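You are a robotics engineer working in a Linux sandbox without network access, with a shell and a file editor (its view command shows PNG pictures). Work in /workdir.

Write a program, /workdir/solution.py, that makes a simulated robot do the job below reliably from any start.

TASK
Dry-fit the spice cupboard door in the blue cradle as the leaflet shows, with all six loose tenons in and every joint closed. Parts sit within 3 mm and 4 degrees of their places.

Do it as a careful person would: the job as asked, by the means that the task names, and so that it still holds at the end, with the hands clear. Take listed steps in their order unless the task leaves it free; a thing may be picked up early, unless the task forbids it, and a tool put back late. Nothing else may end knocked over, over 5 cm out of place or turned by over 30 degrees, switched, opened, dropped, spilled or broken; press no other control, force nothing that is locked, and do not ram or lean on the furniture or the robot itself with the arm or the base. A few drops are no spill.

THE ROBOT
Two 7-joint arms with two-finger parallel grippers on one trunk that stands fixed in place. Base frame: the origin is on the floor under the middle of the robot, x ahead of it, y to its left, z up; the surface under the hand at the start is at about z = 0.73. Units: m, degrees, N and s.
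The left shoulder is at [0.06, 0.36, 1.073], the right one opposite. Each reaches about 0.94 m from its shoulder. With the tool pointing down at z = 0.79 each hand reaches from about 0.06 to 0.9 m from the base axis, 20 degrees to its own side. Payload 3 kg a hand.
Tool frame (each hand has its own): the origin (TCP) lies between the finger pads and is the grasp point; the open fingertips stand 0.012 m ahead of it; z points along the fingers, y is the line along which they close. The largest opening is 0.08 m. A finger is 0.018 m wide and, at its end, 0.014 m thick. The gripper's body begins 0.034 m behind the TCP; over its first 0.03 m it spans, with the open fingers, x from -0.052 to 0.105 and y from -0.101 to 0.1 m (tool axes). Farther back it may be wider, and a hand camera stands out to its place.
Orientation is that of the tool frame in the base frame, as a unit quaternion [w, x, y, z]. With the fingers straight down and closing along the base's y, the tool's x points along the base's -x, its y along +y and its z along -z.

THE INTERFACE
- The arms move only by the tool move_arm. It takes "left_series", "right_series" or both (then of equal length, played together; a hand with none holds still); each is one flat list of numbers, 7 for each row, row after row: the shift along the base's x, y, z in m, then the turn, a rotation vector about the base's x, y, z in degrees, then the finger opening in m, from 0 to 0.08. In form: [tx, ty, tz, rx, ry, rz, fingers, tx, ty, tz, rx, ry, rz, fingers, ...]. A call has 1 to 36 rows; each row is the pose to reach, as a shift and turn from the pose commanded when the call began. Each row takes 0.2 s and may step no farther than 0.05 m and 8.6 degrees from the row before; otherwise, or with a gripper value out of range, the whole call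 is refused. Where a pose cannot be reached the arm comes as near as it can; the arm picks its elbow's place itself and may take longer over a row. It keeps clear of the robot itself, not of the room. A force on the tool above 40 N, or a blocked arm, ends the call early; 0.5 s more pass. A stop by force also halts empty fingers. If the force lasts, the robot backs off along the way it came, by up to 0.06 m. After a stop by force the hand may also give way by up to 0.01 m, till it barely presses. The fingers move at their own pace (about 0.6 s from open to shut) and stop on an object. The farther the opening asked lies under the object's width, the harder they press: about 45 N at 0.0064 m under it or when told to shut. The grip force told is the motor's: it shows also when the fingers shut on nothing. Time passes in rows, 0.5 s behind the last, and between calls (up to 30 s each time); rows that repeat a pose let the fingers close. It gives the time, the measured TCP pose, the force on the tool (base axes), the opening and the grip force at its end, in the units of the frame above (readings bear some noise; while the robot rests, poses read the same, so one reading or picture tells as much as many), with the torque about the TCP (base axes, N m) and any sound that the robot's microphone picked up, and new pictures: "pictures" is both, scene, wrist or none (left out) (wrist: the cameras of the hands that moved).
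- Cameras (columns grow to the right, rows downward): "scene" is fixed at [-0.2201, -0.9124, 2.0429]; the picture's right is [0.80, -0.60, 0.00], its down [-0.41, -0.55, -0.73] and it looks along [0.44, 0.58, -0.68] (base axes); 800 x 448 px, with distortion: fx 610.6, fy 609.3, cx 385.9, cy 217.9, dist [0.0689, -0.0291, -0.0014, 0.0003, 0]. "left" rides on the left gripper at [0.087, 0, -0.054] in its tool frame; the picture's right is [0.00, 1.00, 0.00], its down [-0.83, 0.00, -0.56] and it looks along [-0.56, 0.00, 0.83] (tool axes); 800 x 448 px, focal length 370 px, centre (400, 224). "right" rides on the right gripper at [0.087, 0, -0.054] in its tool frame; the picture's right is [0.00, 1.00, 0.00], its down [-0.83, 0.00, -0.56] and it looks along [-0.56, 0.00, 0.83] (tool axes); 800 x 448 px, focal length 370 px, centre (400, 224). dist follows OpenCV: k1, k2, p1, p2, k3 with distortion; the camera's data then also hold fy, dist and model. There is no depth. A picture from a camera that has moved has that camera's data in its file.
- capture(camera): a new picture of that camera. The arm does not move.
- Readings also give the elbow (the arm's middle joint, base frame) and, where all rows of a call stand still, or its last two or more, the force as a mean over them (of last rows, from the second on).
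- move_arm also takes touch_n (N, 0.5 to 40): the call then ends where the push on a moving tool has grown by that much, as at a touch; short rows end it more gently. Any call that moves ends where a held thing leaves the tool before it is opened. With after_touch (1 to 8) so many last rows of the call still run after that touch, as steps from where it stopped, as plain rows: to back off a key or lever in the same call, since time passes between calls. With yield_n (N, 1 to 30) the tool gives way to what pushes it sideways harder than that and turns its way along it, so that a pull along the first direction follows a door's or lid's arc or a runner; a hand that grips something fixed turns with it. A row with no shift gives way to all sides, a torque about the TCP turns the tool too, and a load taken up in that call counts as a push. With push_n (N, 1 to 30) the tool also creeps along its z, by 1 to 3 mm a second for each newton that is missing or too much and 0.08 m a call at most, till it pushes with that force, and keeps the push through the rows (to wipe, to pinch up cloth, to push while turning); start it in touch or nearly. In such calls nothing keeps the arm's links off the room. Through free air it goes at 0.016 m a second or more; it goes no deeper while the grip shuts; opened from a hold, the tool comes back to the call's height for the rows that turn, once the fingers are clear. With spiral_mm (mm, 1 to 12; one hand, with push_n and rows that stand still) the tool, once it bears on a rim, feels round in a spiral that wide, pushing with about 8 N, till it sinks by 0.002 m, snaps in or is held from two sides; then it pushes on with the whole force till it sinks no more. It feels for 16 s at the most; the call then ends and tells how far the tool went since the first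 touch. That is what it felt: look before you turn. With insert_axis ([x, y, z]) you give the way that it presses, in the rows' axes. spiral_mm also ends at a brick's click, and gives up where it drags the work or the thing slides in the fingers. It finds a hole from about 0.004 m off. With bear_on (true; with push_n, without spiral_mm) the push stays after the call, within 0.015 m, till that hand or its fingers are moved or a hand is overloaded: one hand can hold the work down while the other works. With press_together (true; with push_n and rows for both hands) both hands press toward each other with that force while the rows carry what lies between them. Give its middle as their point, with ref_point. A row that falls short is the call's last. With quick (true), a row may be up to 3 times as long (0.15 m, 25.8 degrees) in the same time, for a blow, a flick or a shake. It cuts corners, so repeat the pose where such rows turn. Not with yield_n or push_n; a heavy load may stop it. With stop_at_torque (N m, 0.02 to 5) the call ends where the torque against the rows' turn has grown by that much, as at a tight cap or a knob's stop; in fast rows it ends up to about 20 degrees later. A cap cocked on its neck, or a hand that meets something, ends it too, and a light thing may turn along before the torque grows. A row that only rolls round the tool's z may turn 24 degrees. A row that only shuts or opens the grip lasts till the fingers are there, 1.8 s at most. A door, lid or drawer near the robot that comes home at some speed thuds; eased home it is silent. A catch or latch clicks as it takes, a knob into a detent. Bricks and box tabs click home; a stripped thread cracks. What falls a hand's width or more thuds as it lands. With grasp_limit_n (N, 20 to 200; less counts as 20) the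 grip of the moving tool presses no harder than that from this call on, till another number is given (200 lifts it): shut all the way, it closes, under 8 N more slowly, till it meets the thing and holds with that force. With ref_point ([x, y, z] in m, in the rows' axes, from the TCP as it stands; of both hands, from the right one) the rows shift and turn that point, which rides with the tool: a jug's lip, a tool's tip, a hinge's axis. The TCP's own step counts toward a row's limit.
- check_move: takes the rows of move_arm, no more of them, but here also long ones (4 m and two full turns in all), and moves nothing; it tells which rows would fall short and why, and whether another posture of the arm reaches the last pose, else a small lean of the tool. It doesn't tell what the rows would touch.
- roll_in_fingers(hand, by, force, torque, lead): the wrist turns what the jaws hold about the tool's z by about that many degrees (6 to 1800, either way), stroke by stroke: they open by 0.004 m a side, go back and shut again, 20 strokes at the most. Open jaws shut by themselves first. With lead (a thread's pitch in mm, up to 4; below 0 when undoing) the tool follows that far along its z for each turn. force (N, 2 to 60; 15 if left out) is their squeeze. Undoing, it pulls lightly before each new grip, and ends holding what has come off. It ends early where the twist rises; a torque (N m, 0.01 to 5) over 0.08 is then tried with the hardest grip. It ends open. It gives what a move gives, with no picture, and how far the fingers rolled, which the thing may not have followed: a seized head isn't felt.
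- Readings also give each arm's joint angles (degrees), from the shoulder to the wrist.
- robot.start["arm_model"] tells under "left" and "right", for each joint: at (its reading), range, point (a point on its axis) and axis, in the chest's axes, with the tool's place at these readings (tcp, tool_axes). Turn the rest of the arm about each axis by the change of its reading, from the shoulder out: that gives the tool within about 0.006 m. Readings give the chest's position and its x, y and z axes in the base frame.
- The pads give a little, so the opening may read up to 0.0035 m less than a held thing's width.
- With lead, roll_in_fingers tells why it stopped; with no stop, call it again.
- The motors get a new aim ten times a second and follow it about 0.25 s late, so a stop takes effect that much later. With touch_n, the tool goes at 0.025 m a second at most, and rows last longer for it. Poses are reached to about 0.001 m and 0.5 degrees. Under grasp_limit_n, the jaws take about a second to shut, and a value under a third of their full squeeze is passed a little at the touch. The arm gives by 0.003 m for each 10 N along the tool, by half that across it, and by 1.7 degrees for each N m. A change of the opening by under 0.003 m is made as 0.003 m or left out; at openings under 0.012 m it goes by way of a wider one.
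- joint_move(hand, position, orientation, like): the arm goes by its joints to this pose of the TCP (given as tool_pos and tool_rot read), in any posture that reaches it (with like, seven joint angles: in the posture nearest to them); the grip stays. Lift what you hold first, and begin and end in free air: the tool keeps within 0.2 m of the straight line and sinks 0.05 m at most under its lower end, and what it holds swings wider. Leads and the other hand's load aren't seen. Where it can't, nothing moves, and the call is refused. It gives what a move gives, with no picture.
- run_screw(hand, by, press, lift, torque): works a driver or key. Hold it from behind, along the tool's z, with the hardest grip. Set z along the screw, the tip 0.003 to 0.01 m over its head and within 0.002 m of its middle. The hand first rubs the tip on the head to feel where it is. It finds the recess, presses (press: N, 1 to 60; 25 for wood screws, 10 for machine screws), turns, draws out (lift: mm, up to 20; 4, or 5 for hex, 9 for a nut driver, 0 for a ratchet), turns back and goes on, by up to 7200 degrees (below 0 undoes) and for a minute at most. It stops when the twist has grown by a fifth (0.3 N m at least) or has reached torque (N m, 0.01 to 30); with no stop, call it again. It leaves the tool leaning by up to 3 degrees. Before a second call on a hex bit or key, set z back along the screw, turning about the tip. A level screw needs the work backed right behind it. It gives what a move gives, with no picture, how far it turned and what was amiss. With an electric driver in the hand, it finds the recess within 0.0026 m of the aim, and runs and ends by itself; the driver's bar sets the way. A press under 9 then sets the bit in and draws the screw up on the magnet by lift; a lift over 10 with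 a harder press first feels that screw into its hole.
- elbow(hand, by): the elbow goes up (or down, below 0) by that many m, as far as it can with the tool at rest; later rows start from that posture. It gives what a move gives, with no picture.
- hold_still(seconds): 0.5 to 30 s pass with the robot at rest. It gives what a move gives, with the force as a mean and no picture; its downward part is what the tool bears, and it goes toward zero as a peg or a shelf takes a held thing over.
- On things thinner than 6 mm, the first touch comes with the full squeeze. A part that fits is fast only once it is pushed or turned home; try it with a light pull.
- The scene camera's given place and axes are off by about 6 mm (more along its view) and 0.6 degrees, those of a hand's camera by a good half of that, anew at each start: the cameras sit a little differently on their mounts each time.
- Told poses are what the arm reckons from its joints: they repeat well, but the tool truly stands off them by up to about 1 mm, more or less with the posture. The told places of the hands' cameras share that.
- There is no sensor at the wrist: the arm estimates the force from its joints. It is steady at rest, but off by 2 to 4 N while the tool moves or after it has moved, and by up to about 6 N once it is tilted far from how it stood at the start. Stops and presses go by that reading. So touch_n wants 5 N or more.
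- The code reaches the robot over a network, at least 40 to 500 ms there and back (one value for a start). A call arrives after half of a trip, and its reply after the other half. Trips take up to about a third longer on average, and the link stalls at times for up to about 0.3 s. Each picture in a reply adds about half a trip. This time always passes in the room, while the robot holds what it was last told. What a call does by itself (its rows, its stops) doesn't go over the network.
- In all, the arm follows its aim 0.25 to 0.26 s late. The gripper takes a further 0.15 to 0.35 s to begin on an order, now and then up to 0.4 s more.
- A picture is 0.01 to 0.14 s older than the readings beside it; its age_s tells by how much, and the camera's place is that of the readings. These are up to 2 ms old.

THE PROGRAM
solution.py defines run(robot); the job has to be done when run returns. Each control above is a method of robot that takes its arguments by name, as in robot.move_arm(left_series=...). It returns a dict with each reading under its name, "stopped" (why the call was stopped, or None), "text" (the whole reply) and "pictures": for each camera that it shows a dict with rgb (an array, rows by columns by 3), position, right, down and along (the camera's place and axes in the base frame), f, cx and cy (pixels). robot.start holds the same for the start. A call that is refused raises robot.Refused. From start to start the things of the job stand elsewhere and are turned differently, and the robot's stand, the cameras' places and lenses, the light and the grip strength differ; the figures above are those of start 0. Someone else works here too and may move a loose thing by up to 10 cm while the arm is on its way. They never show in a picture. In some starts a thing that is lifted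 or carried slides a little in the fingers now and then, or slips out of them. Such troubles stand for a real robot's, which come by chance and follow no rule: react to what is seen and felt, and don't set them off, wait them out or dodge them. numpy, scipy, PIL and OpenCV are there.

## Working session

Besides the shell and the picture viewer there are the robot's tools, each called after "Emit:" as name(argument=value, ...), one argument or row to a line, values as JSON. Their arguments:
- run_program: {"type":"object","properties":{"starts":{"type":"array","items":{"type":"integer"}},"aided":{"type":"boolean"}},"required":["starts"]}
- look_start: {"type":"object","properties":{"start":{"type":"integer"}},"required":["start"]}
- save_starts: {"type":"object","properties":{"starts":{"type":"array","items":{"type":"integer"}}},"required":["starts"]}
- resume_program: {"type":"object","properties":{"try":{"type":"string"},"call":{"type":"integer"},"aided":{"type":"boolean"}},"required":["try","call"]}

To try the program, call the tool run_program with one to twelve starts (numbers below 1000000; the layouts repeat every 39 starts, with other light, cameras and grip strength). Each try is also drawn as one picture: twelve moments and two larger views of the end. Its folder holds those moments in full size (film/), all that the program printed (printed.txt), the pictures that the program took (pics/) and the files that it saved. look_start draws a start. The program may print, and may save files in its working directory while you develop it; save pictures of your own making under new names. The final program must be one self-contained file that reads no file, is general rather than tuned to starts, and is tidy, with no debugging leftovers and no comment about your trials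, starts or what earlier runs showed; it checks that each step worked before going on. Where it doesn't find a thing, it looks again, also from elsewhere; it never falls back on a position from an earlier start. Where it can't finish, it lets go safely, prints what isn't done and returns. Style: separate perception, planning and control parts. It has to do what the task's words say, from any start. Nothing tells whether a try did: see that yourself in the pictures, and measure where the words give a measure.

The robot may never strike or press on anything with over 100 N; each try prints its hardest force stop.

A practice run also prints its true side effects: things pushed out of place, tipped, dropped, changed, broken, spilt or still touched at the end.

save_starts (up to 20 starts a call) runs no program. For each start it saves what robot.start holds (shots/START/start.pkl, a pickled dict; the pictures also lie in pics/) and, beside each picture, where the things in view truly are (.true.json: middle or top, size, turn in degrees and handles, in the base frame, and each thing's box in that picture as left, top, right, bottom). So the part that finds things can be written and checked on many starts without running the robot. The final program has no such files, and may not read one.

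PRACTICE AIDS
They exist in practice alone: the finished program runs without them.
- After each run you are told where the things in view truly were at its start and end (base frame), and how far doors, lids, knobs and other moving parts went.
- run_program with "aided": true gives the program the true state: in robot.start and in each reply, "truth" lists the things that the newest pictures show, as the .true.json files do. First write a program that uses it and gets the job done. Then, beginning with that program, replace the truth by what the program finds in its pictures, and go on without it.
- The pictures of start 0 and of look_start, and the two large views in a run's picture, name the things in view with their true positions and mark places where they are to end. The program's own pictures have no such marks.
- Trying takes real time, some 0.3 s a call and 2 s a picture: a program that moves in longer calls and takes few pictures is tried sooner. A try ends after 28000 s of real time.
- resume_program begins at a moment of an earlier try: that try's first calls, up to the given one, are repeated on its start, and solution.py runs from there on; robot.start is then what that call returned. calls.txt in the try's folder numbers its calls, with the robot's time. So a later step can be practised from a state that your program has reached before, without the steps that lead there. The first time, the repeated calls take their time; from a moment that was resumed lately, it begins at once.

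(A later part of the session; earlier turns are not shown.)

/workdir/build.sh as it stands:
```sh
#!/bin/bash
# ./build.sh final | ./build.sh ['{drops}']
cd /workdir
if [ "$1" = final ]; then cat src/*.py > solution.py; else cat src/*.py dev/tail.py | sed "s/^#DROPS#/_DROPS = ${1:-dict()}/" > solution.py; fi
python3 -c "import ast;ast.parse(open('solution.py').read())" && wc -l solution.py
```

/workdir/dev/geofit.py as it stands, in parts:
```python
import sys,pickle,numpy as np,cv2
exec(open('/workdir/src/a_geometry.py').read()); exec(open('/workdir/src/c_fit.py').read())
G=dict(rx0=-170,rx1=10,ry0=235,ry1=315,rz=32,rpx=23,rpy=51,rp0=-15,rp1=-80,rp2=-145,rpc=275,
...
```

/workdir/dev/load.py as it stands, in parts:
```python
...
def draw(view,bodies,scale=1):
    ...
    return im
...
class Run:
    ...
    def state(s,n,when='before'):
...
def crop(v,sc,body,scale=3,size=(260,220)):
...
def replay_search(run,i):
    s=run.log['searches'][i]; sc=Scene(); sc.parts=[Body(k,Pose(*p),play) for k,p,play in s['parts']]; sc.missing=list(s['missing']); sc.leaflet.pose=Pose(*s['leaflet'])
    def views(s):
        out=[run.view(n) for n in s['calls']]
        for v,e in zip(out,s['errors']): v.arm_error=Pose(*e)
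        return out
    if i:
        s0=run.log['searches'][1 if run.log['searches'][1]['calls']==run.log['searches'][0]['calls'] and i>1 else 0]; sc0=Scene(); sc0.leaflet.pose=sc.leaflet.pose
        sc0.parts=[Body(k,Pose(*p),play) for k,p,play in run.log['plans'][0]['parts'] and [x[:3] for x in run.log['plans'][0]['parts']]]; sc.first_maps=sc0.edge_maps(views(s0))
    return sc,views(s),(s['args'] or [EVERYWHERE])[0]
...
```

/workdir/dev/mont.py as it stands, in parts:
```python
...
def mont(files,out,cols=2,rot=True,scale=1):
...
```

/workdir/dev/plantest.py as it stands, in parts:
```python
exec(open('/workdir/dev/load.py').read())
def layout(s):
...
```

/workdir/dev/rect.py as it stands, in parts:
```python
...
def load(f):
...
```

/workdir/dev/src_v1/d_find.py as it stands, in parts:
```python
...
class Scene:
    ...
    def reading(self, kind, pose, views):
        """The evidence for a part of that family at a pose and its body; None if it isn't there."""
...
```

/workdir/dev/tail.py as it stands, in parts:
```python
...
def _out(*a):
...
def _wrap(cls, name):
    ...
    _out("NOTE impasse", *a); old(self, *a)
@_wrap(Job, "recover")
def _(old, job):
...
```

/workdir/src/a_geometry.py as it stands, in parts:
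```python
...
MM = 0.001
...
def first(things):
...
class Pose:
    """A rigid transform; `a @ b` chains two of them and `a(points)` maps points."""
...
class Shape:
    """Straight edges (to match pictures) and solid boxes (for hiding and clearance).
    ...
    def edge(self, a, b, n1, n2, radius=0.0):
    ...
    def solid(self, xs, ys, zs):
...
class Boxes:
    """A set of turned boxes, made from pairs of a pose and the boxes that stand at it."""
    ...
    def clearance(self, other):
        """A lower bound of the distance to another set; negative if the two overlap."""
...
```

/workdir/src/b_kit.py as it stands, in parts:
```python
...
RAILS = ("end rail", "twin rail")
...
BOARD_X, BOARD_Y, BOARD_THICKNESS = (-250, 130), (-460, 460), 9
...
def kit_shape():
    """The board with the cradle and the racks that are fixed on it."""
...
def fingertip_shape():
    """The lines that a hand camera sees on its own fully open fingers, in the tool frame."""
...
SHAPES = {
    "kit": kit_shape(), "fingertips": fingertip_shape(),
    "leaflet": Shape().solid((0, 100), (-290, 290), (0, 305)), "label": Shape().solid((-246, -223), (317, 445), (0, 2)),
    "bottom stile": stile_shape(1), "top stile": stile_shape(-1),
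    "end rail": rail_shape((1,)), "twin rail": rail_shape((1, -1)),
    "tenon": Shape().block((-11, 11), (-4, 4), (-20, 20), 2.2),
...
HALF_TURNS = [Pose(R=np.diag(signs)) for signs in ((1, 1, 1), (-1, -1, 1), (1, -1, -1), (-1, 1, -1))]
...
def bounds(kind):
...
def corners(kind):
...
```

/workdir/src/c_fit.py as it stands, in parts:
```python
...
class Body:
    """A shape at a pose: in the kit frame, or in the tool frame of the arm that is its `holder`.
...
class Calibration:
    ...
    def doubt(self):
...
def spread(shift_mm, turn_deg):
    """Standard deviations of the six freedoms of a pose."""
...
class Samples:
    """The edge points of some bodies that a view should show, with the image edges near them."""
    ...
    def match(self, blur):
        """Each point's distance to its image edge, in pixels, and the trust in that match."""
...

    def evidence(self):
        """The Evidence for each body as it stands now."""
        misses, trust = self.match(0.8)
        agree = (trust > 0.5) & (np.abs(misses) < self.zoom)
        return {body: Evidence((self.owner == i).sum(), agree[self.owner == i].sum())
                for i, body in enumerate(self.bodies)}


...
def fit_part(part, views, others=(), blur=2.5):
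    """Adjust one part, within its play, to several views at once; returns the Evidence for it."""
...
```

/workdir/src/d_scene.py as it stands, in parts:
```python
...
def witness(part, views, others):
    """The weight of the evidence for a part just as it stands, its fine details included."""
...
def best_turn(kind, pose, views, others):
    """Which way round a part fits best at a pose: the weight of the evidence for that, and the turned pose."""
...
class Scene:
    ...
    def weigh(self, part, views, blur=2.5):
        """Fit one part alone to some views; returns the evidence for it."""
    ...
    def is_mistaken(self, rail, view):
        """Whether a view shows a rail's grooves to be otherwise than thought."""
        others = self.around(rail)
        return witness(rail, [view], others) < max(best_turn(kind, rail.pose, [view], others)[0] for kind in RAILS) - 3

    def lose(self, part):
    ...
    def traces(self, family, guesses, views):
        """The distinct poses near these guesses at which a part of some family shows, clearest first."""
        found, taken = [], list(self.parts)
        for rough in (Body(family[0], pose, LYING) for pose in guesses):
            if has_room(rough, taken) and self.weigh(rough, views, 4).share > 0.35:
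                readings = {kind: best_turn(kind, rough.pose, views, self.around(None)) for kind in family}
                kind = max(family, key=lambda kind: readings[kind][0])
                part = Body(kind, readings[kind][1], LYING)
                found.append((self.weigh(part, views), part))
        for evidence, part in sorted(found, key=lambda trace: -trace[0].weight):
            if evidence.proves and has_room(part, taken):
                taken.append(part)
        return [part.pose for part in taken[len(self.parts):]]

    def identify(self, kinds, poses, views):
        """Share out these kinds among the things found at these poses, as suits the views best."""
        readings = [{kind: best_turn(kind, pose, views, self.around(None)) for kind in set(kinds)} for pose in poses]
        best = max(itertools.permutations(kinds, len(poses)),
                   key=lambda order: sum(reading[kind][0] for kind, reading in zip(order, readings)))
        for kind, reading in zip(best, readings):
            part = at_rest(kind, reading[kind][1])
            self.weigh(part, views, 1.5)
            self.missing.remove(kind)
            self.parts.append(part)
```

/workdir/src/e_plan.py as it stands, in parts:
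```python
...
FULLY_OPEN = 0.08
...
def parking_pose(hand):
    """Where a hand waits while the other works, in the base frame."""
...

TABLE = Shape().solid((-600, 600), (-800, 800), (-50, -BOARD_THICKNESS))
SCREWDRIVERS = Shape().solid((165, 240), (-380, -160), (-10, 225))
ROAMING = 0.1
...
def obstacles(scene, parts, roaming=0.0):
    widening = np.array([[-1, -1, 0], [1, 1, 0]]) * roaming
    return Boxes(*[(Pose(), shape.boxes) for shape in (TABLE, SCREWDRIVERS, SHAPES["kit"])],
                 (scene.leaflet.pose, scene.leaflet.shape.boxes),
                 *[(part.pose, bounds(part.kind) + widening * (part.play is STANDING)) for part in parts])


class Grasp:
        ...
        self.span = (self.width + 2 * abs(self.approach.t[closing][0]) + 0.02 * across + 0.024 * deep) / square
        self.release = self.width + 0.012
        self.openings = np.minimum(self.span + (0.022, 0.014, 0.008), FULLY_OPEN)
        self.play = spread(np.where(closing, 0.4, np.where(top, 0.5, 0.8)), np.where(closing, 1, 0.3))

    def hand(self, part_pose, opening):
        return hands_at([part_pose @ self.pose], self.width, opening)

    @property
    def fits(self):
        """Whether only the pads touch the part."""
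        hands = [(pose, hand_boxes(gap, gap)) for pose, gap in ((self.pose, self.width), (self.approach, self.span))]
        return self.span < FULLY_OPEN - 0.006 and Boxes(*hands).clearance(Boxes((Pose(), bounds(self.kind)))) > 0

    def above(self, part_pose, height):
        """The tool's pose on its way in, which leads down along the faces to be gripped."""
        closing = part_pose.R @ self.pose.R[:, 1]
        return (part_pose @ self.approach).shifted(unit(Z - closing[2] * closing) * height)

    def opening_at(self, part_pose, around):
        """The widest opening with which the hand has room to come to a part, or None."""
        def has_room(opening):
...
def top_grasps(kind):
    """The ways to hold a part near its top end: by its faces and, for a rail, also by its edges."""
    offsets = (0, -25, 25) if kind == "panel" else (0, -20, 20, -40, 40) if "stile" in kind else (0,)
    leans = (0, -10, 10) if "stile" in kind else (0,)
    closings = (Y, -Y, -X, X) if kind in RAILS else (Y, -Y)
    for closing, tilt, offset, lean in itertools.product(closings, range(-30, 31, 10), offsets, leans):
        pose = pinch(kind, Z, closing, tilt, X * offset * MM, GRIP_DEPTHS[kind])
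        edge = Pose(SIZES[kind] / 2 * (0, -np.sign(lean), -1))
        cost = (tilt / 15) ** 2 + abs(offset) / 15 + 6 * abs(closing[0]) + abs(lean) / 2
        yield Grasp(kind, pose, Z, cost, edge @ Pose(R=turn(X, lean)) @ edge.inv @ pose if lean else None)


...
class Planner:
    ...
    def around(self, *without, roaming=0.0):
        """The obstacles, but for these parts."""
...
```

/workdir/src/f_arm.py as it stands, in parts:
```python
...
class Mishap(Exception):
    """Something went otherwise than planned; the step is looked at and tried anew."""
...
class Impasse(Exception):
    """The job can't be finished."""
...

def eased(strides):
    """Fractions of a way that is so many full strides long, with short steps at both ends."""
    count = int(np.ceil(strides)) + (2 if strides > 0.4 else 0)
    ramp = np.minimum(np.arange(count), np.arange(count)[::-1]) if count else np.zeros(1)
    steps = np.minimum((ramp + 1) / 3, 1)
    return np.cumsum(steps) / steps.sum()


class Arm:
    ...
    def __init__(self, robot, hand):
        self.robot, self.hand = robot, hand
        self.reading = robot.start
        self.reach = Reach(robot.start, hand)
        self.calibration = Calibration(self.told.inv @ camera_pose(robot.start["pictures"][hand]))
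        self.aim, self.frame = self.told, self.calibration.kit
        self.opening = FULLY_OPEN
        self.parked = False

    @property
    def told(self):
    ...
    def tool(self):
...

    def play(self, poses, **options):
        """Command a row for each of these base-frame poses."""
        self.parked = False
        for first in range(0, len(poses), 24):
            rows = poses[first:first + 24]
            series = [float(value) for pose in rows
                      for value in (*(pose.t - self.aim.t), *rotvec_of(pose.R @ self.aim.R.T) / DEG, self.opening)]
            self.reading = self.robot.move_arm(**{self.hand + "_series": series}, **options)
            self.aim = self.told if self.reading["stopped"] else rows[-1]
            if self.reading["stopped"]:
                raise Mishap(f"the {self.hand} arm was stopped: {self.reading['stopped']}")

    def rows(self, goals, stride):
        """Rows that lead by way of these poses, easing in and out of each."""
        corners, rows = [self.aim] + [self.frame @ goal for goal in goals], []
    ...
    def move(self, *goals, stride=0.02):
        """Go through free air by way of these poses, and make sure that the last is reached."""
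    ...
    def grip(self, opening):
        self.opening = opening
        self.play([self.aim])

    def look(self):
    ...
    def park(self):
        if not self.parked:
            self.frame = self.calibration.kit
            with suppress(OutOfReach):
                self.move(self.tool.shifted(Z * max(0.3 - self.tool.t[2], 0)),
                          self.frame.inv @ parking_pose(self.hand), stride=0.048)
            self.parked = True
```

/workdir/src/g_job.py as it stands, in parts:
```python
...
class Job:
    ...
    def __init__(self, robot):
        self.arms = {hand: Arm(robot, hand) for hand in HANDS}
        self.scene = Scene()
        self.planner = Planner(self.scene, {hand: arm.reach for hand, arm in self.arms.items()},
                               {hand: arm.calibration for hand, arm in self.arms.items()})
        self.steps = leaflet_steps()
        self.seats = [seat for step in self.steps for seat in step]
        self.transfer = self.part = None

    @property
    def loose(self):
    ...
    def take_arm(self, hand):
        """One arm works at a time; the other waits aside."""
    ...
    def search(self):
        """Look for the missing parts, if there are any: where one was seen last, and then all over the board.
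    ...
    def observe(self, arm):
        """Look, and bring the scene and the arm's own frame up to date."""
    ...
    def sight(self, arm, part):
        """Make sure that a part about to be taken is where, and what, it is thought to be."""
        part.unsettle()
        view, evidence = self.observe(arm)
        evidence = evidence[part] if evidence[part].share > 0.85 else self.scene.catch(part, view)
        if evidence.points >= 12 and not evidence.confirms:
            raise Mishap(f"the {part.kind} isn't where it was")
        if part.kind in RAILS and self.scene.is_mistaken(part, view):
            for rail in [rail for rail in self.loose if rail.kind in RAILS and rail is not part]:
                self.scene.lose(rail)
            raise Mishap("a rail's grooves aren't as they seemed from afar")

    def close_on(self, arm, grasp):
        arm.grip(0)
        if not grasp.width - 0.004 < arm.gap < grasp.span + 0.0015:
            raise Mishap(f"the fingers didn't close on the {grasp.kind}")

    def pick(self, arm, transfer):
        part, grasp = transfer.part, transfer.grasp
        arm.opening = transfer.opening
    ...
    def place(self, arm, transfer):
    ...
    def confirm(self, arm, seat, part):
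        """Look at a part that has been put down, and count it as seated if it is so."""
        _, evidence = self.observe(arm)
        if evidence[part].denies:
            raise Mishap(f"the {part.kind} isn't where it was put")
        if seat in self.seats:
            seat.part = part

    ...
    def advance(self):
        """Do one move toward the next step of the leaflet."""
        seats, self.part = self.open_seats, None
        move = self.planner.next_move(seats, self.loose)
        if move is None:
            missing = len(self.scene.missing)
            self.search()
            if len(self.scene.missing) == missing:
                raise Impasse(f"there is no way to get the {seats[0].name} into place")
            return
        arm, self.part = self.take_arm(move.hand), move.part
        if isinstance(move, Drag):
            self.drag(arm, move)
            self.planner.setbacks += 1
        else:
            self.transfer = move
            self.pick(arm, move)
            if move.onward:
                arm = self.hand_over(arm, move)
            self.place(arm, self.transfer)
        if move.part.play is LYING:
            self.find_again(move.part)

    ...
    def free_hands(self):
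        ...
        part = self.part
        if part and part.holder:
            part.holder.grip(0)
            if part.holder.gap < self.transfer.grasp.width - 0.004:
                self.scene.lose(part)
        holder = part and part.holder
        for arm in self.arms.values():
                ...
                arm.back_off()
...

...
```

```bash
cd /workdir; export OMP_NUM_THREADS=1 OPENBLAS_NUM_THREADS=1; cat > /tmp/t2.py <<'E'
exec(open('/workdir/dev/load.py').read())
import glob
ims=[]
for name in sys.argv[1:]:
  run=Run(name)
  for i,s in enumerate(run.log['searches']):
    if s['missing']!=['tenon']: continue
    sc,views,region=replay_search(run,i)
    for p in sc.search(views,region):
        per=[(e.agreeing,e.points) for e in (sc.weigh(Body(p.kind,p.pose,spread(.01,.01)),[v],1.3) for v in views)] if 0 else None
        sc.parts.remove(p)
        per=[(e.agreeing,e.points) for e in (fit_part(Body(p.kind,p.pose,spread(.01,.01)),[v],sc.around(p),1.3) for v in views)]
        print(name[-3:],s['calls'][-1],(p.pose.t*1000).round(),round(p.pose.lean),per,'share %.2f'%(sum(a for a,b in per)/sum(b for a,b in per)),'clear %.1f'%(Boxes((p.pose,bounds(p.kind))).clearance(obstacles(sc,sc.parts))*1000),'leaflet %.1f'%(Boxes((p.pose,bounds(p.kind))).clearance(Boxes((sc.leaflet.pose,sc.leaflet.shape.boxes)))*1000),flush=True)
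        sc.parts.append(p)
        v=views[int(np.argmax([a for a,b in per]))]; ims.append(crop(v,sc,p,2,(150,120)))
mont(ims,'v/a.png',6)
E
python3 /tmp/t2.py 017_start121 017_start124 016_start119 016_start120
```

```text
121 72 [-180. -244.   24.] 0 [(15, 17), (18, 19), (15, 17), (15, 16), (16, 17), (19, 19), (14, 17)] share 0.92 clear -15.0 leaflet 349.4
121 124 [-108. -178.   13.] 90 [(26, 26), (22, 22), (9, 9), (29, 29), (0, 0), (0, 0)] share 1.00 clear 0.7 leaflet 247.7
121 153 [-179. -181.   12.] 90 [(34, 34), (24, 30), (33, 33), (32, 32), (33, 34), (20, 30), (33, 33)] share 0.92 clear 0.6 leaflet 331.7
121 229 [147. 166.  13.] 74 [(0, 0), (0, 0), (17, 32), (19, 22), (19, 23), (15, 22), (16, 26)] share 0.69 clear 5.7 leaflet 6.1
121 240 [135. 156.  54.] 38 [(7, 14), (21, 25)] share 0.72 clear 31.2 leaflet 31.2
121 263 [ 81. 521.  74.] 45 [(17, 31), (0, 0), (0, 0), (0, 0), (3, 30), (0, 0), (5, 19)] share 0.31 clear 65.6 leaflet 115.6
121 300 [-49. 541. 206.] 78 [(27, 34), (32, 36)] share 0.84 clear 128.7 leaflet 262.3
121 321 [175. 581.  -9.] 83 [(0, 0), (21, 29), (16, 22), (13, 18), (13, 18), (18, 24)] share 0.73 clear -11.6 leaflet 121.9
121 590 [-131. -230.   24.] 83 [(34, 40), (34, 40), (27, 42), (20, 39), (23, 34), (31, 32), (26, 33)] share 0.75 clear -1.6 leaflet 278.4
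121 651 [-125. -339.   24.] 0 [(19, 20), (13, 14), (7, 16), (12, 14), (17, 20), (11, 14), (14, 16)] share 0.82 clear -15.1 leaflet 298.2
121 682 [-125. -338.   24.] 0 [(19, 20), (12, 16), (9, 19), (15, 16), (14, 16), (15, 16), (16, 19)] share 0.82 clear -15.0 leaflet 298.1
124 164 [ -60. -117.   12.] 62 [(21, 24), (16, 22), (16, 26), (24, 30), (21, 38), (0, 0)] share 0.70 clear -2.4 leaflet 187.5
120 120 [ -27. -169.   31.] 25 [(18, 18), (16, 18), (19, 20), (30, 30), (30, 32), (34, 34), (34, 34)] share 0.97 clear -0.3 leaflet 191.8
```

View /workdir/v/a.png

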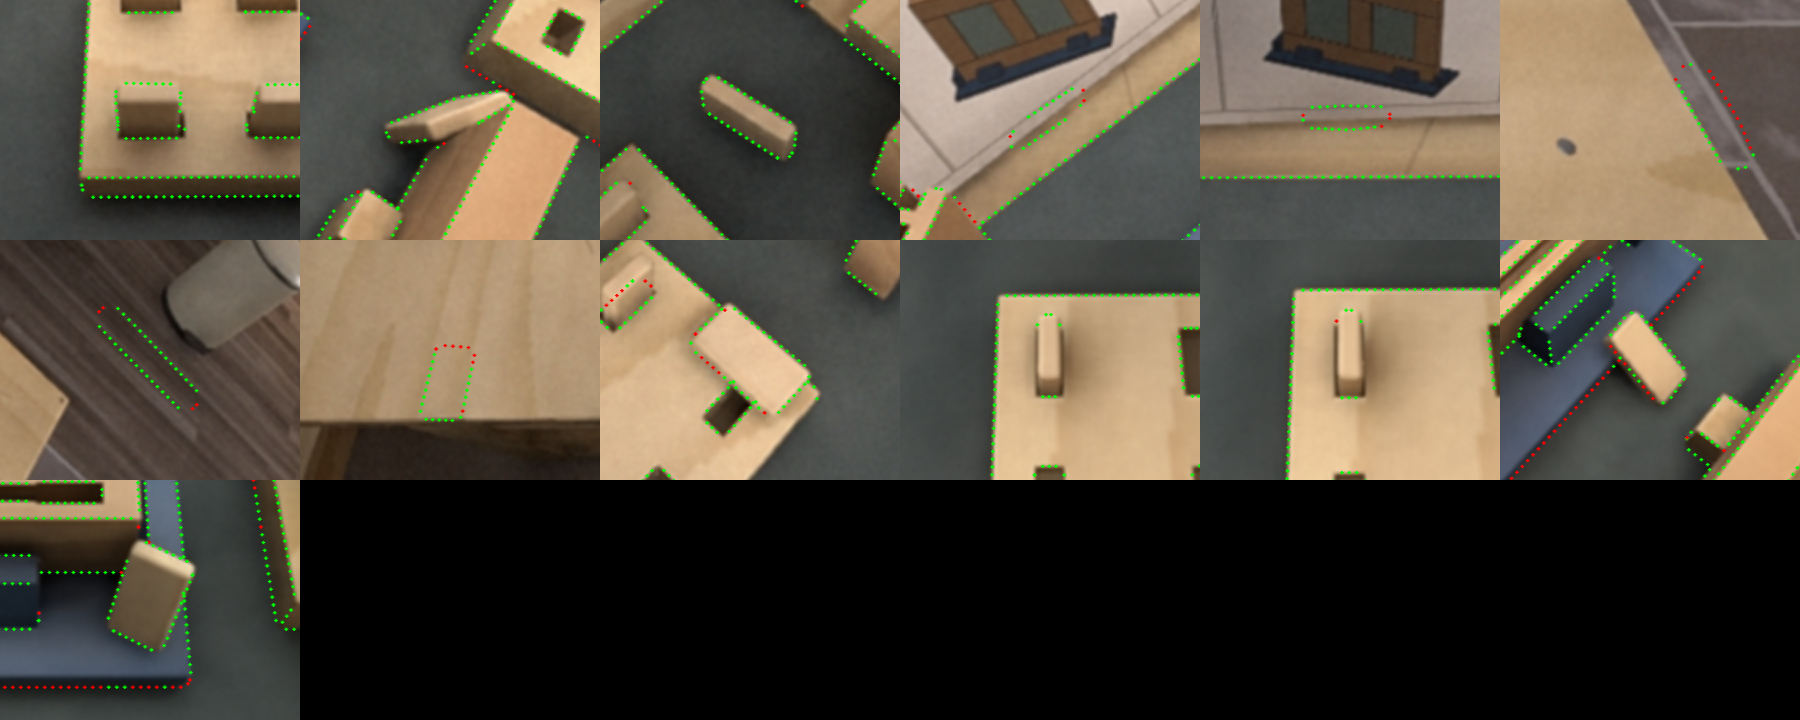

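```bash
cd /workdir; export OMP_NUM_THREADS=1 OPENBLAS_NUM_THREADS=1; cat > /tmp/t2.py <<'E'
exec(open('/workdir/dev/load.py').read())
for name in sys.argv[1:]:
  run=Run(name)
  for i,s in enumerate(run.log['searches']):
    if s['missing']!=['tenon']: continue
    sc,views,region=replay_search(run,i)
    for p in sc.search(views,region):
        rows=[]
        for k,v in enumerate(views):
            sm=Samples(v,[p],sc.around(p))
            if not sm.search(3): continue
            m,t=sm.match(0.8); ok=(t>0.5)&(np.abs(m)<sm.zoom)
            rows+=[(k,a,o,tt) for a,o,tt in zip(np.abs(sm.along).argmax(1),ok,t)]
        rows=np.array(rows,float)
        print(name[-3:],s['calls'][-1],(p.pose.t*1000).round(),['%d/%.2f'%((rows[:,1]==a).sum(),rows[rows[:,1]==a,2].mean() if (rows[:,1]==a).any() else 0) for a in range(3)],'trust %.2f'%np.median(rows[rows[:,2]>0,3]),flush=True)
E
python3 /tmp/t2.py 017_start121 017_start124 016_start120
```

```text
121 72 [-180. -244.   24.] ['48/1.00', '18/0.72', '56/0.91'] trust 0.90
121 124 [-108. -178.   13.] ['30/1.00', '9/1.00', '47/1.00'] trust 0.92
121 153 [-179. -181.   12.] ['39/0.92', '27/1.00', '160/0.91'] trust 0.92
121 229 [147. 166.  13.] ['19/0.53', '14/0.43', '92/0.76'] trust 0.89
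121 240 [135. 156.  54.] ['21/0.76', '5/0.20', '13/0.85'] trust 0.90
121 263 [ 81. 521.  74.] ['40/0.23', '11/0.64', '29/0.31'] trust 0.92
121 300 [-49. 541. 206.] ['16/0.94', '8/0.12', '46/0.93'] trust 0.88
121 321 [175. 581.  -9.] ['37/0.49', '2/0.50', '72/0.86'] trust 0.82
121 590 [-131. -230.   24.] ['86/0.90', '11/0.73', '163/0.67'] trust 0.90
121 651 [-125. -339.   24.] ['56/0.86', '18/0.78', '40/0.78'] trust 0.90
121 682 [-125. -338.   24.] ['52/0.85', '18/0.67', '52/0.85'] trust 0.90
124 164 [ -60. -117.   12.] ['46/0.87', '10/0.90', '84/0.58'] trust 0.91
120 120 [ -27. -169.   31.] ['86/1.00', '19/0.95', '81/0.95'] trust 0.92
```

```bash
cd /workdir; cat > /tmp/ed.py <<'E'
import sys
def rep(f,a,b,n=1):
    p='/workdir/src/'+f if '/' not in f else f; s=open(p).read()
    assert s.count(a)>=1,('missing',f,a[:70]); assert n==0 or s.count(a)==n,('count',s.count(a),f,a[:70])
    open(p,'w').write(s.replace(a,b))
E
cp /tmp/ed.py dev/ed.py; cat > /tmp/e1.py <<'E'
exec(open('/workdir/dev/ed.py').read())
# plausibility
rep('c_fit.py','''    def evidence(self):
        """The Evidence for each body as it stands now."""
        misses, trust = self.match(0.8)
        agree = (trust > 0.5) & (np.abs(misses) < self.zoom)
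''','''    def agreeing(self):
        """Which of the points lie on an image edge."""
        misses, trust = self.match(0.8)
        return (trust > 0.5) & (np.abs(misses) < self.zoom)

    def evidence(self):
        """The Evidence for each body as it stands now."""
        agree = self.agreeing()
''')
rep('b_kit.py','''    "kit": kit_shape(), "fingertips": fingertip_shape(),
''','''    "kit": kit_shape(), "fingertips": fingertip_shape(),
    "table": Shape().solid((-600, 600), (-800, 800), (-50, -BOARD_THICKNESS)),
''')
rep('e_plan.py','''TABLE = Shape().solid((-600, 600), (-800, 800), (-50, -BOARD_THICKNESS))
''','')
rep('e_plan.py','for shape in (TABLE, SCREWDRIVERS, SHAPES["kit"])]','for shape in (SHAPES["table"], SHAPES["kit"], SCREWDRIVERS)]')
rep('d_scene.py','''            if evidence.proves and has_room(part, taken):
''','''            if evidence.proves and has_room(part, taken) and self.is_plausible(part, views):
''')
rep('d_scene.py','''    def identify(self, kinds''','''    def is_plausible(self, part, views):
        """Whether a part that seems to show rests on something, and matches three views with edges of each direction."""
        others = self.around(part)
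        sets = [Samples(view, [part], others) for view in views]
        counts = np.array([[np.abs(samples.along).sum(0), samples.agreeing() @ np.abs(samples.along)]
                           for samples in sets if samples.search(3)])
        points, agreeing = counts.sum(0)
        supports = Boxes(*[(body.place, body.shape.boxes) for body in (Body("table", Pose()), self.leaflet, *others)])
        return ((counts[:, 1].sum(1) >= 8).sum() >= 3 and np.all(agreeing > 0.55 * points - 2)
                and Boxes((part.pose, bounds(part.kind))).clearance(supports) < 4 * MM
                and part.pose(corners(part.kind))[:, 2].min() > -(BOARD_THICKNESS + 4) * MM)

    def identify(self, kinds''')
# grooves
rep('d_scene.py','''        others = self.around(rail)
        return witness(rail, [view], others) < max(best_turn(kind, rail.pose, [view], others)[0] for kind in RAILS) - 3
''','''        others = self.around(rail)
        return witness(rail, [view], others) < max(best_turn(kind, rail.place, [view], others)[0] for kind in RAILS) - 3
''')
rep('g_job.py','''            raise Mishap(f"the {part.kind} isn't where it was")
        if part.kind in RAILS and self.scene.is_mistaken(part, view):
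            for rail in [rail for rail in self.loose if rail.kind in RAILS and rail is not part]:
                self.scene.lose(rail)
            raise Mishap("a rail's grooves aren't as they seemed from afar")

    def close_on(self, arm, grasp):
        arm.grip(0)
        if not grasp.width - 0.004 < arm.gap < grasp.span + 0.0015:
''','''            raise Mishap(f"the {part.kind} isn't where it was")
        self.check_grooves(part, view)

    def check_grooves(self, part, view):
        """A rail that turns out to be another, or the other way round, puts all the loose ones in doubt."""
        if part.kind in RAILS and self.scene.is_mistaken(part, view):
            for rail in [rail for rail in self.loose if rail.kind in RAILS and rail is not part]:
                self.scene.lose(rail)
            raise Mishap("a rail's grooves aren't as they seemed from afar")

    def close_on(self, arm, grasp):
        if not arm.hold(grasp.width) or arm.gap > grasp.span + 0.0015:
''')
rep('g_job.py','''        _, evidence = self.observe(arm)
        if evidence[part].denies:
            raise Mishap(f"the {part.kind} isn't where it was put")
''','''        view, evidence = self.observe(arm)
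        if evidence[part].denies:
            raise Mishap(f"the {part.kind} isn't where it was put")
        self.check_grooves(part, view)
''')
rep('g_job.py','''        if part and part.holder:
            part.holder.grip(0)
            if part.holder.gap < self.transfer.grasp.width - 0.004:
                self.scene.lose(part)
''','''        if part and part.holder and not part.holder.hold(self.transfer.grasp.width):
            self.scene.lose(part)
''')
# gap watch
rep('f_arm.py','''        self.opening = FULLY_OPEN
        self.parked = False
''','''        self.opening, self.least_gap = FULLY_OPEN, -np.inf
        self.parked = False
''')
rep('f_arm.py','''stopped: {self.reading['stopped']}")
''','''stopped: {self.reading['stopped']}")
            if self.gap < self.least_gap:
                raise Mishap(f"the {self.hand} hand has lost what it held")
''')
rep('f_arm.py','''        self.opening = opening
        self.play([self.aim])
''','''        self.opening, self.least_gap = opening, -np.inf
        self.play([self.aim])

    def hold(self, width):
        """Shut the fingers and tell whether a thing of that width is between them; if so, watch that it stays."""
        self.grip(0)
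        held = self.gap > width - 0.004
        self.least_gap = width - 0.004 if held else -np.inf
        return held
''')
# posture
rep('f_arm.py','''stride=0.048)
            self.parked = True''','''stride=0.048)
            if self.is_twisted:
                self.untwist()
            self.parked = True

    def untwist(self):
        """Take up the usual posture at the parking pose; steep hand poses leave the elbow swung aside."""
        pose = parking_pose(self.hand)
        *xyz, w = Rotation.from_matrix(pose.R).as_quat().tolist()
        with suppress(self.robot.Refused):
            self.reading = self.robot.joint_move(hand=self.hand, position=pose.t.tolist(), orientation=[w, *xyz],
                                                 like=PARKING_POSTURE)
            self.aim = self.told''')
rep('f_arm.py','''    def play(self, poses''','''    @property
    def is_twisted(self):
        return abs(self.reading[self.hand + "_joint angles"][2]) > 40

    def play(self, poses''')
rep('f_arm.py','''

def eased(''','''PARKING_POSTURE = [-26.0, -46.0, 0.0, 152.0, 0.0, 74.0, -71.0]
"""Joint angles, with the elbow up, for the parking pose of either arm."""


def eased(''')
rep('g_job.py','''        arm, self.part = self.take_arm(move.hand), move.part
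''','''        arm, self.part = self.take_arm(move.hand), move.part
        if arm.is_twisted:
            arm.park()
''')
# panel leans
rep('e_plan.py','''    leans = (0, -10, 10) if "stile" in kind else (0,)
''','''    leans = (0, -4, 4) if kind == "panel" else (0, -10, 10) if "stile" in kind else (0,)
''')
E
python3 /tmp/e1.py; cat dev/surveytest.py dev/plantest.py | head -70; python3 - <<'E'
import pickle,glob,numpy as np
for d in sorted(glob.glob('/workdir/runs/014_*'))+sorted(glob.glob('/workdir/runs/013_*')):
    L=pickle.load(open(d+'/log.pkl','rb'))
    J={h:np.array([c[2][h+'_joint angles'] for c in L['calls']]) for h in ('left','right')}
    print(d[-3:],*[(h,J[h][:,2].min().round(),J[h][:,2].max().round(),J[h][-1].round()) for h in J])
E
```

```text
__name__='x'
exec(open('/workdir/dev/findtest.py').read())
old=Scene.identify
def identify(self,kinds,poses,views):
    for pose in poses:
        w=[]
        for k,h in (('twin rail',0),('end rail',0),('end rail',1)):
            part=Body(k,pose@HALF_TURNS[h]); sets=[Samples(v,[part],self.around(part)) for v in views]
            w.append(sum(s.evidence()[part].weight for s in sets if s.search(3)))
        LOG.append((pose,np.round(np.array(w)-max(w)).astype(int).tolist()))
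    old(self,kinds,poses,views)
Scene.identify=identify
for name in sys.argv[1:]:
    R=Run(name); sc=Scene(); views=survey_views(R); LOG=[]; t0=time.time()
    for v in views: sc.locate(v)
    sc.leaflet.pose=find_leaflet(views) or sc.leaflet.pose
    for part in [p for p in sc.parts if 'stile' in p.kind]:
        e=sc.weigh(part,views)
        if e.share<0.75: sc.lose(part)
    n=len(sc.parts); sc.search(views)
    T=truths(R,[v.call for v in views],['rail','stile'])
    out=[]
    for p in sc.parts[n:]:
        t=min(T,key=lambda t:np.linalg.norm(np.array(t['centre'])-R.origin-p.pose.t)); d=(p.pose.t-(np.array(t['centre'])-R.origin))*1000
        m=[w for pose,w in LOG if np.linalg.norm(pose.t-p.pose.t)<0.004 and 'rail' in p.kind]; e=sc.weigh(p,views,1.5)
        ok=KIND[t['name']] in p.kind and abs((p.pose.yaw-t['yaw']+(180 if p.kind=='end rail' else 90))%(360 if p.kind=='end rail' else 180)-(180 if p.kind=='end rail' else 90))<5
        out.append('%s%s%s d%.1f %d/%.2f %s'%('' if ok else 'WRONG(%d,%d) '%(p.pose.yaw,t['yaw']),p.kind[:4],'' if p.play is STANDING else ' LYING',np.linalg.norm(d),e.points,e.share,m[0] if m else ''))
    print(name[-3:],'%.0fs'%(time.time()-t0),'|'.join(out),sc.missing,flush=True)
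exec(open('/workdir/dev/load.py').read())
def layout(s):
    org,T=truth_of(s); st=start_of(s); sc=Scene(); sc.missing=[]
    for t in T:
        p=upright(*(np.array(t.get('centre',[0,0,0]))-org),t.get('yaw',0))
        if 'rail' in t['name']: sc.parts.append(Body(KIND[t['name']],p,STANDING))
        if t['name']=='grooved stile' and t['tilt']<90: [b for b in sc.parts if b.kind=='bottom stile'][0].pose=p
    L=pickle.load(open('/workdir/dev/leaflets.pkl','rb'))[s]
    if 0<L[0][1]: sc.leaflet.pose=Pose(*L)@LEAFLET_LEAN
    cal={h:Calibration(Pose()) for h in HANDS}
    for c in cal.values(): c.kit=Pose(org)
    return org,sc,Planner(sc,{h:Reach(st,h) for h in HANDS},cal)
def simulate(org,sc,pl):
    loose=list(sc.parts); out=[]; ok=True; extra=0
    for step in leaflet_steps():
        for n in range(10):
            seats=[x for x in step if x.part is None]
            if not seats: break
            t=pl.next_move(seats,loose)
            if t is None: out.append('FAIL '+seats[0].name); return False,out,extra
            g=t.grasp.pose; e=Rotation.from_matrix(g.R@DOWN).as_euler('ZYX',degrees=True)
            tag=t.hand[0].upper()+('e' if t.grasp.width>0.03 else '')+('%+d'%round(e[1]) if abs(e[1])>1 else '')+('@%d'%round(g.t[0]*1000) if abs(g.t[0])>0.001 else '')+('~' if abs(t.grasp.approach.t[1])>1e-3 else '')+('n' if t.opening-t.grasp.width<0.02 else '')
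            if t.seat in step: t.seat.part=t.part; loose.remove(t.part)
            else: tag='[%s %s>(%d,%d)]'%(tag,t.part.kind[:3],*(t.seat.pose.t[:2]*1000)); extra+=1
            t.part.pose=t.seat.pose; out.append(tag)
        else: out.append('LOOP'); return False,out,extra
        out.append('|')
    return True,out,extra
if __name__=='__main__':
  for s in map(int,sys.argv[1:]) if len(sys.argv)>1 else range(39):
    t0=time.time(); org,sc,pl=layout(s); ok,out,_=simulate(org,sc,pl)
    print(s,org[:2],' '.join(out),'%.0fs'%(time.time()-t0),flush=True)
108 ('left', np.float64(-13.0), np.float64(36.0), array([-17., -46.,  -8., 151.,  -6.,  74., -66.])) ('right', np.float64(-26.0), np.float64(143.0), array([-136.,   76.,  134.,  147.,  -45.,  100.,  -24.]))
109 ('left', np.float64(-7.0), np.float64(136.0), array([-58., -50.,  25., 150.,  19.,  78., -91.])) ('right', np.float64(-20.0), np.float64(123.0), array([-50., -48.,  19., 151.,  15.,  76., -86.]))
110 ('left', np.float64(-42.0), np.float64(26.0), array([-17., -46.,  -8., 152.,  -6.,  74., -66.])) ('right', np.float64(-19.0), np.float64(128.0), array([-58., -50.,  25., 151.,  19.,  78., -91.]))
111 ('left', np.float64(-8.0), np.float64(24.0), array([-29., -46.,   2., 152.,   2.,  74., -74.])) ('right', np.float64(-20.0), np.float64(35.0), array([-15., -46., -10., 151.,  -7.,  74., -64.]))
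112 ('left', np.float64(1.0), np.float64(141.0), array([-69., -55.,  33., 150.,  27.,  82., -98.])) ('right', np.float64(-102.0), np.float64(28.0), array([  9., -52., -28., 150., -22.,  79., -50.]))
113 ('left', np.float64(-15.0), np.float64(43.0), array([-14., -46., -10., 151.,  -7.,  74., -64.])) ('right', np.float64(-21.0), np.float64(70.0), array([-50., -48.,  18., 151.,  14.,  76., -85.]))
114 ('left', np.float64(-30.0), np.float64(21.0), array([-14., -46., -10., 151.,  -7.,  75., -64.])) ('right', np.float64(-18.0), np.float64(51.0), array([-21., -46.,  -5., 151.,  -4.,  74., -68.]))
115 ('left', np.float64(-19.0), np.float64(29.0), array([ -3., -48., -19., 151., -14.,  76., -57.])) ('right', np.float64(-18.0), np.float64(44.0), array([-25., -45.,  -1., 151.,  -1.,  74., -70.]))
116 ('left', np.float64(-2.0), np.float64(144.0), array([-143.,   69.,  136.,  148.,  -40.,   94.,  -30.])) ('right', np.float64(-21.0), np.float64(141.0), array([ -94.,  -72.,   45.,  147.,   42.,   96., -116.]))
118 ('left', np.float64(-5.0), np.float64(140.0), array([-143.,   69.,  136.,  148.,  -40.,   94.,  -30.])) ('right', np.float64(-21.0), np.float64(141.0), array([-137.,   75.,  134.,  147.,  -44.,   98.,  -25.]))
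100 ('left', np.float64(-14.0), np.float64(44.0), array([-46., -47.,  16., 151.,  12.,  75., -83.])) ('right', np.float64(-22.0), np.float64(39.0), array([-35., -46.,   7., 151.,   5.,  74., -77.]))
101 ('left', np.float64(-21.0), np.float64(24.0), array([-20., -46.,  -6., 152.,  -4.,  74., -68.])) ('right', np.float64(-19.0), np.float64(41.0), array([-25., -45.,  -1., 151.,  -1.,  74., -71.]))
102 ('left', np.float64(-15.0), np.float64(54.0), array([-50., -48.,  18., 151.,  14.,  76., -86.])) ('right', np.float64(-148.0), np.float64(26.0), array([ 113.,   54., -148.,  150.,   25.,   81.,  -96.]))
103 ('left', np.float64(-5.0), np.float64(34.0), array([ 26.,  56.,  11.,  55.,  21.,  56., -70.])) ('right', np.float64(-19.0), np.float64(140.0), array([-143.,   70.,  136.,  148.,  -41.,   94.,  -30.]))
104 ('left', np.float64(-8.0), np.float64(34.0), array([-49., -48.,  18., 151.,  14.,  76., -85.])) ('right', np.float64(-21.0), np.float64(131.0), array([-102.,  -30.,  131.,   94.,   24.,   68., -127.]))
105 ('left', np.float64(-8.0), np.float64(42.0), array([-25., -46.,  -1., 152.,  -1.,  74., -71.])) ('right', np.float64(-35.0), np.float64(21.0), array([ -9., -47., -14., 151., -11.,  75., -61.]))
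106 ('left', np.float64(-26.0), np.float64(55.0), array([-11., -47., -13., 151.,  -9.,  75., -63.])) ('right', np.float64(-18.0), np.float64(49.0), array([-18., -46.,  -7., 151.,  -5.,  74., -67.]))
107 ('left', np.float64(-9.0), np.float64(30.0), array([-35., -46.,   7., 151.,   5.,  74., -77.])) ('right', np.float64(-22.0), np.float64(35.0), array([-23., -46.,  -3., 152.,  -2.,  74., -70.]))
```

```bash
cd /workdir; export OMP_NUM_THREADS=1 OPENBLAS_NUM_THREADS=1; cat > /tmp/e1.py <<'E'
exec(open('/workdir/dev/ed.py').read())
rep('g_job.py','''        self.observe(arm)
        if part.kind in ("panel", "top stile") and seat.guides:
''','''        view, _ = self.observe(arm)
        if seat.guides:
            self.check_grooves(part, view)
        if seat.guides and part.kind in ("panel", "top stile"):
''')
E
python3 /tmp/e1.py; cat > /tmp/t3.py <<'E'
exec(open('/workdir/dev/load.py').read())
for name in sys.argv[1:]:
    run=Run(name); out=[]
    for n in sorted(run.looks):
        l=run.looks[n]
        if not any(f[4] and 'rail' in f[0] for f in l['after']): continue
        v,sc,f=run.state(n,'after')
        for p in f:
            if 'rail' not in p.kind: continue
            if p.holder: p.holder.tool=v.tool
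            elif np.linalg.norm((p.pose.t-v.tool.t)[:2])>0.03: continue
            o=sc.around(p); w=witness(p,[v],o)
            alt=[witness(Body(k,p.place@h),[v],o) for k,h in ((('twin rail',Pose()),('end rail',HALF_TURNS[1])) if p.kind=='end rail' else (('end rail',Pose()),('end rail',HALF_TURNS[1])))]
            out.append('%s%s%d%s'%('H' if p.holder else 's' if abs(p.pose.t[2]-0.12)<0.005 else '',p.kind[0],w-max(alt),'!%d'%n if sc.is_mistaken(p,v) else ''))
    print(name[-3:],' '.join(out),flush=True)
E
(python3 /tmp/t3.py 017_start123 017_start124 014_start108 014_start109 014_start110 014_start111 014_start112 014_start113 014_start114 014_start115 014_start116 014_start118 2>&1 | cut -c1-220) & python3 dev/surveytest.py 014_start108 014_start109 014_start110 014_start111 014_start112 014_start113 014_start114 014_start115 014_start116 014_start118 013_start100 013_start101 013_start102 013_start103 2>&1 | cut -c1-200 > /tmp/sv.txt; wait; cat /tmp/sv.txt
```

```text
123 t9 t0 Ht-14!263 Ht0 t9 t0 Ht0 Ht0 st9 e50 e74 He-40!366 He-38!368 se-29!383 e22 e38 He37 He37 se20
124 t9 t0 Ht-32!63 Ht-32!65 t-19!70 e9 e0 He0 He0 e11 t9 t0 Ht-1 Ht0 t9 t0 Ht0 Ht0 st4 e45 e77 He75 He77 se44 e13 e18 He17 He17 se12
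108 e8 e0 He0 He0 se9 t9 t0 Ht0 Ht0 st9 e38 e66 He66 He66 se32 se28 st-4!289 se-11!318 st0 st0 st0 st0 st0 st0 st0 st0 st0 st0 se0 se0
109 t12 t0 Ht0 Ht0 t10 e43 e72 He78 He79 se44 t8 t0 Ht0 Ht0 st9 e8 e0 He0 He0 se9 se29 st-2 se32 st0 se0 se0 st0
110 e47 e77 He78 He77 se40 e12 e0 He0 He0 se10 t6 t0 Ht0 Ht0 st6 se36 se32 st1
111 e10 e0 He0 He0 se8 t1 t0 Ht0 Ht0 st4 se35 st-3
112 e10 e0 He0 He0 e11 e55 e93 He93 He92 se54 t10 t10 Ht9 Ht10 st8 e55 e90 He91 He92 se52 se44 st1 st0 st1 st-3 se30
113 e46 e78 He76 He77 se39 e8 e0 He0 He0 se11 t7 t0 Ht0 Ht0 st7 se29 st1 se35 se35 se28 st0 se0 se0 st0
114 t10 t0 Ht0 Ht0 st10 e53 e88 He86 He87 se48 se39 se45 se32 se27 st4
115 e49 e83 He83 He79 se40 t10 t0 Ht0 Ht0 st6 e11 e0 He0 He0 se11 se30 st2 st-3 se30 st0 se0 se0 st0
116 e47 e82 He81 He81 se39 e9 e0 He0 He0 se10 t9 t0 Ht0 Ht0 st5
118 t8 t0 t0 t0 Ht0 Ht0 t4 e48 e83 He84 He84 se40 t7 t0 Ht0 Ht0 st4 e32 e57 He62 He62 se32 se33
108 21s end  d1.3 851/0.91 [-15, 0, -116]|twin d0.9 632/0.94 [0, -49, -10]|end  d1.1 576/0.95 [-135, 0, -135] []
109 24s twin d1.0 781/0.92 [0, -102, -23]|end  d1.3 599/0.96 [-108, 0, -119]|end  d1.1 549/0.89 [-76, 0, -76] []
110 24s twin d1.3 993/0.94 [0, -62, -42]|end  d1.0 725/0.94 [-64, 0, -95]|end  d1.0 475/0.96 [-38, 0, -50] []
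111 30s twin d1.0 863/0.97 [0, -98, -16]|end  d1.0 526/0.98 [-55, 0, -88]|end  d1.0 467/0.96 [-74, 0, -78] []
112 26s end  d0.9 795/0.93 [-74, 0, -96]|twin d1.2 607/0.97 [0, -54, -10]|end  d0.8 566/0.94 [-94, 0, -114] []
113 24s twin d1.0 782/0.92 [0, -54, -18]|end  d0.8 652/0.95 [-23, 0, -76]|end  d1.0 540/0.96 [-70, 0, -70] []
114 23s twin d1.1 812/0.91 [0, -103, -18]|end  d0.9 777/0.92 [-25, 0, -132]|end  d1.0 421/0.95 [-94, 0, -99] []
115 26s twin d1.0 860/0.91 [0, -40, -17]|end  d1.1 630/0.96 [-112, 0, -114]|end  d1.1 584/0.90 [-78, 0, -86] []
116 27s twin d1.1 837/0.97 [0, -130, -14]|end  d0.7 787/0.96 [-27, 0, -140]|end  d1.0 458/0.96 [-76, 0, -82] []
118 29s end  d1.0 912/0.95 [-64, 0, -134]|twin d0.9 755/0.94 [0, -61, -28]|end  d1.1 523/0.94 [-94, 0, -114] []
100 19s twin d1.0 652/0.94 [0, -50, -25]|end  d0.9 592/0.92 [-14, 0, -64]|end  d1.0 539/0.79 [-38, 0, -74] []
101 54s bott d0.8 2713/0.97 |end  d0.9 748/0.95 [-18, 0, -110]|end  d0.8 848/0.89 [-26, 0, -112]|twin d1.1 474/0.97 [-8, 0, -42] []
102 26s end  d0.8 610/0.96 [-54, 0, -90]|twin d0.8 550/0.93 [0, -14, -44]|end  d0.9 417/0.98 [-82, 0, -97] []
103 20s end  d1.0 702/0.97 [-42, 0, -100]|end  d1.0 478/0.93 [-6, 0, -63]|twin d0.9 417/0.86 [0, 0, -35] []
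```

```bash
cd /workdir; export OMP_NUM_THREADS=1 OPENBLAS_NUM_THREADS=1; awk '$1>=255 && $1<=270 || /^  /' runs/017_start123/log.txt | grep -A12 -m1 "^25[5-9]" | sed -E 's/ +/ /g' | cut -c1-180; cat > /tmp/t1.py <<'E'
exec(open('/workdir/dev/load.py').read())
run=Run('017_start123')
ims=[]
for n in (263,265):
    v,sc,f=run.state(n,'after')
    ims.append(draw(v,[sc.kit]+sc.parts,1))
mont(ims,'v/a.png',2)
E
python3 /tmp/t1.py
```

```text
256 grip 0 gap 20.0 force 39.9
258 NOTE test drop twin rail at [-185.4 184.5 223.2]
259 !! None None ['heard: thud']
259 grip 32 gap 32.0 force 0.0
260 grip 0 gap 0.0 force 30.6
263 look l tcp[ 0. 0.9 212.8] arm[ 0.9 0.8 -1.4] kit 597/0.83
 bottom stile 122/1.00 at[-0.3 0.2 34.6] moved[ 0.5 -0.2 0. 0.1 -0. -0. ] err[-0.3 0.2 0.6] yaw-0 tilt0
 SLID HELD twin rail 227/0.34 at[ 0.2 -1.1 144. ] moved[ 1.6 0.4 -20.8 0.1 -1.3 0.2]
265 look l tcp[ -0.3 0.3 212.6] arm[ 0.6 1. -1.2] kit 589/0.81
 bottom stile 128/1.00 at[-0.1 0.3 34.7] moved[ 0.1 -0.1 0. 0. -0. 0. ] err[-0.1 0.3 0.7] yaw-0 tilt0
 SLID HELD twin rail 219/0.36 at[ -2.3 -2.3 138.9] moved[ 3.6 -1.7 -25.6 -2. -3.4 0.1]
 tenon 1/1.00 at[-0.1 0.2 56.2] moved[ 0. 0. 0. -0.1 0. 0.1] err[-0.1 -0.8 0.2] yaw+0 tilt0
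266 push 12.5 -> 12.4 off [0.2 0.1] F[-0.3, -0.2, 0.2] at [-1.1 -0.2]
```

View /workdir/v/a.png

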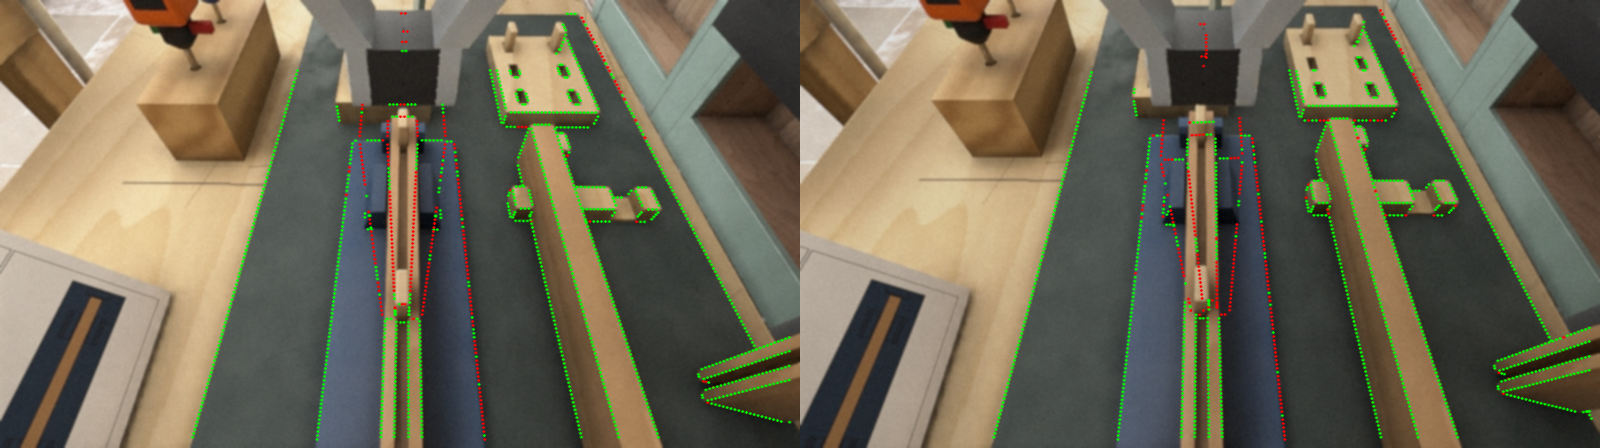

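```bash
cd /workdir; export OMP_NUM_THREADS=1 OPENBLAS_NUM_THREADS=1; cat > /tmp/e1.py <<'E'
exec(open('/workdir/dev/ed.py').read())
rep('g_job.py','''        if move is None:
            missing = len(self.scene.missing)
            self.search()
            if len(self.scene.missing) == missing:
                raise Impasse(f"there is no way to get the {seats[0].name} into place")
            return
''','''        self.dead_ends = 0 if move else self.dead_ends + 1
        if move is None:
            self.part = first(part for seat in seats for part in self.loose if part.kind == seat.kind)
            raise (Mishap if self.dead_ends < 3 else Impasse)(f"no way is seen to get the {seats[0].name} into place")
''')
rep('g_job.py','''        self.transfer = self.part = None
''','''        self.transfer = self.part = None
        self.dead_ends = 0
''')
rep('/workdir/dev/tail.py','''@_wrap(Job, "recover")''','''@_wrap(Arm, "untwist")
def _(old, arm):
    j = np.round(arm.reading[arm.hand + "_joint angles"]); old(arm); _out("untwist", arm.hand, j, "->", np.round(arm.reading[arm.hand + "_joint angles"]), (arm.told.t - parking_pose(arm.hand).t) * 1000)
@_wrap(Job, "recover")''')
E
python3 /tmp/e1.py; python3 dev/plantest.py | grep -c FAIL; ./build.sh
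```

```text
0
2555 solution.py
```

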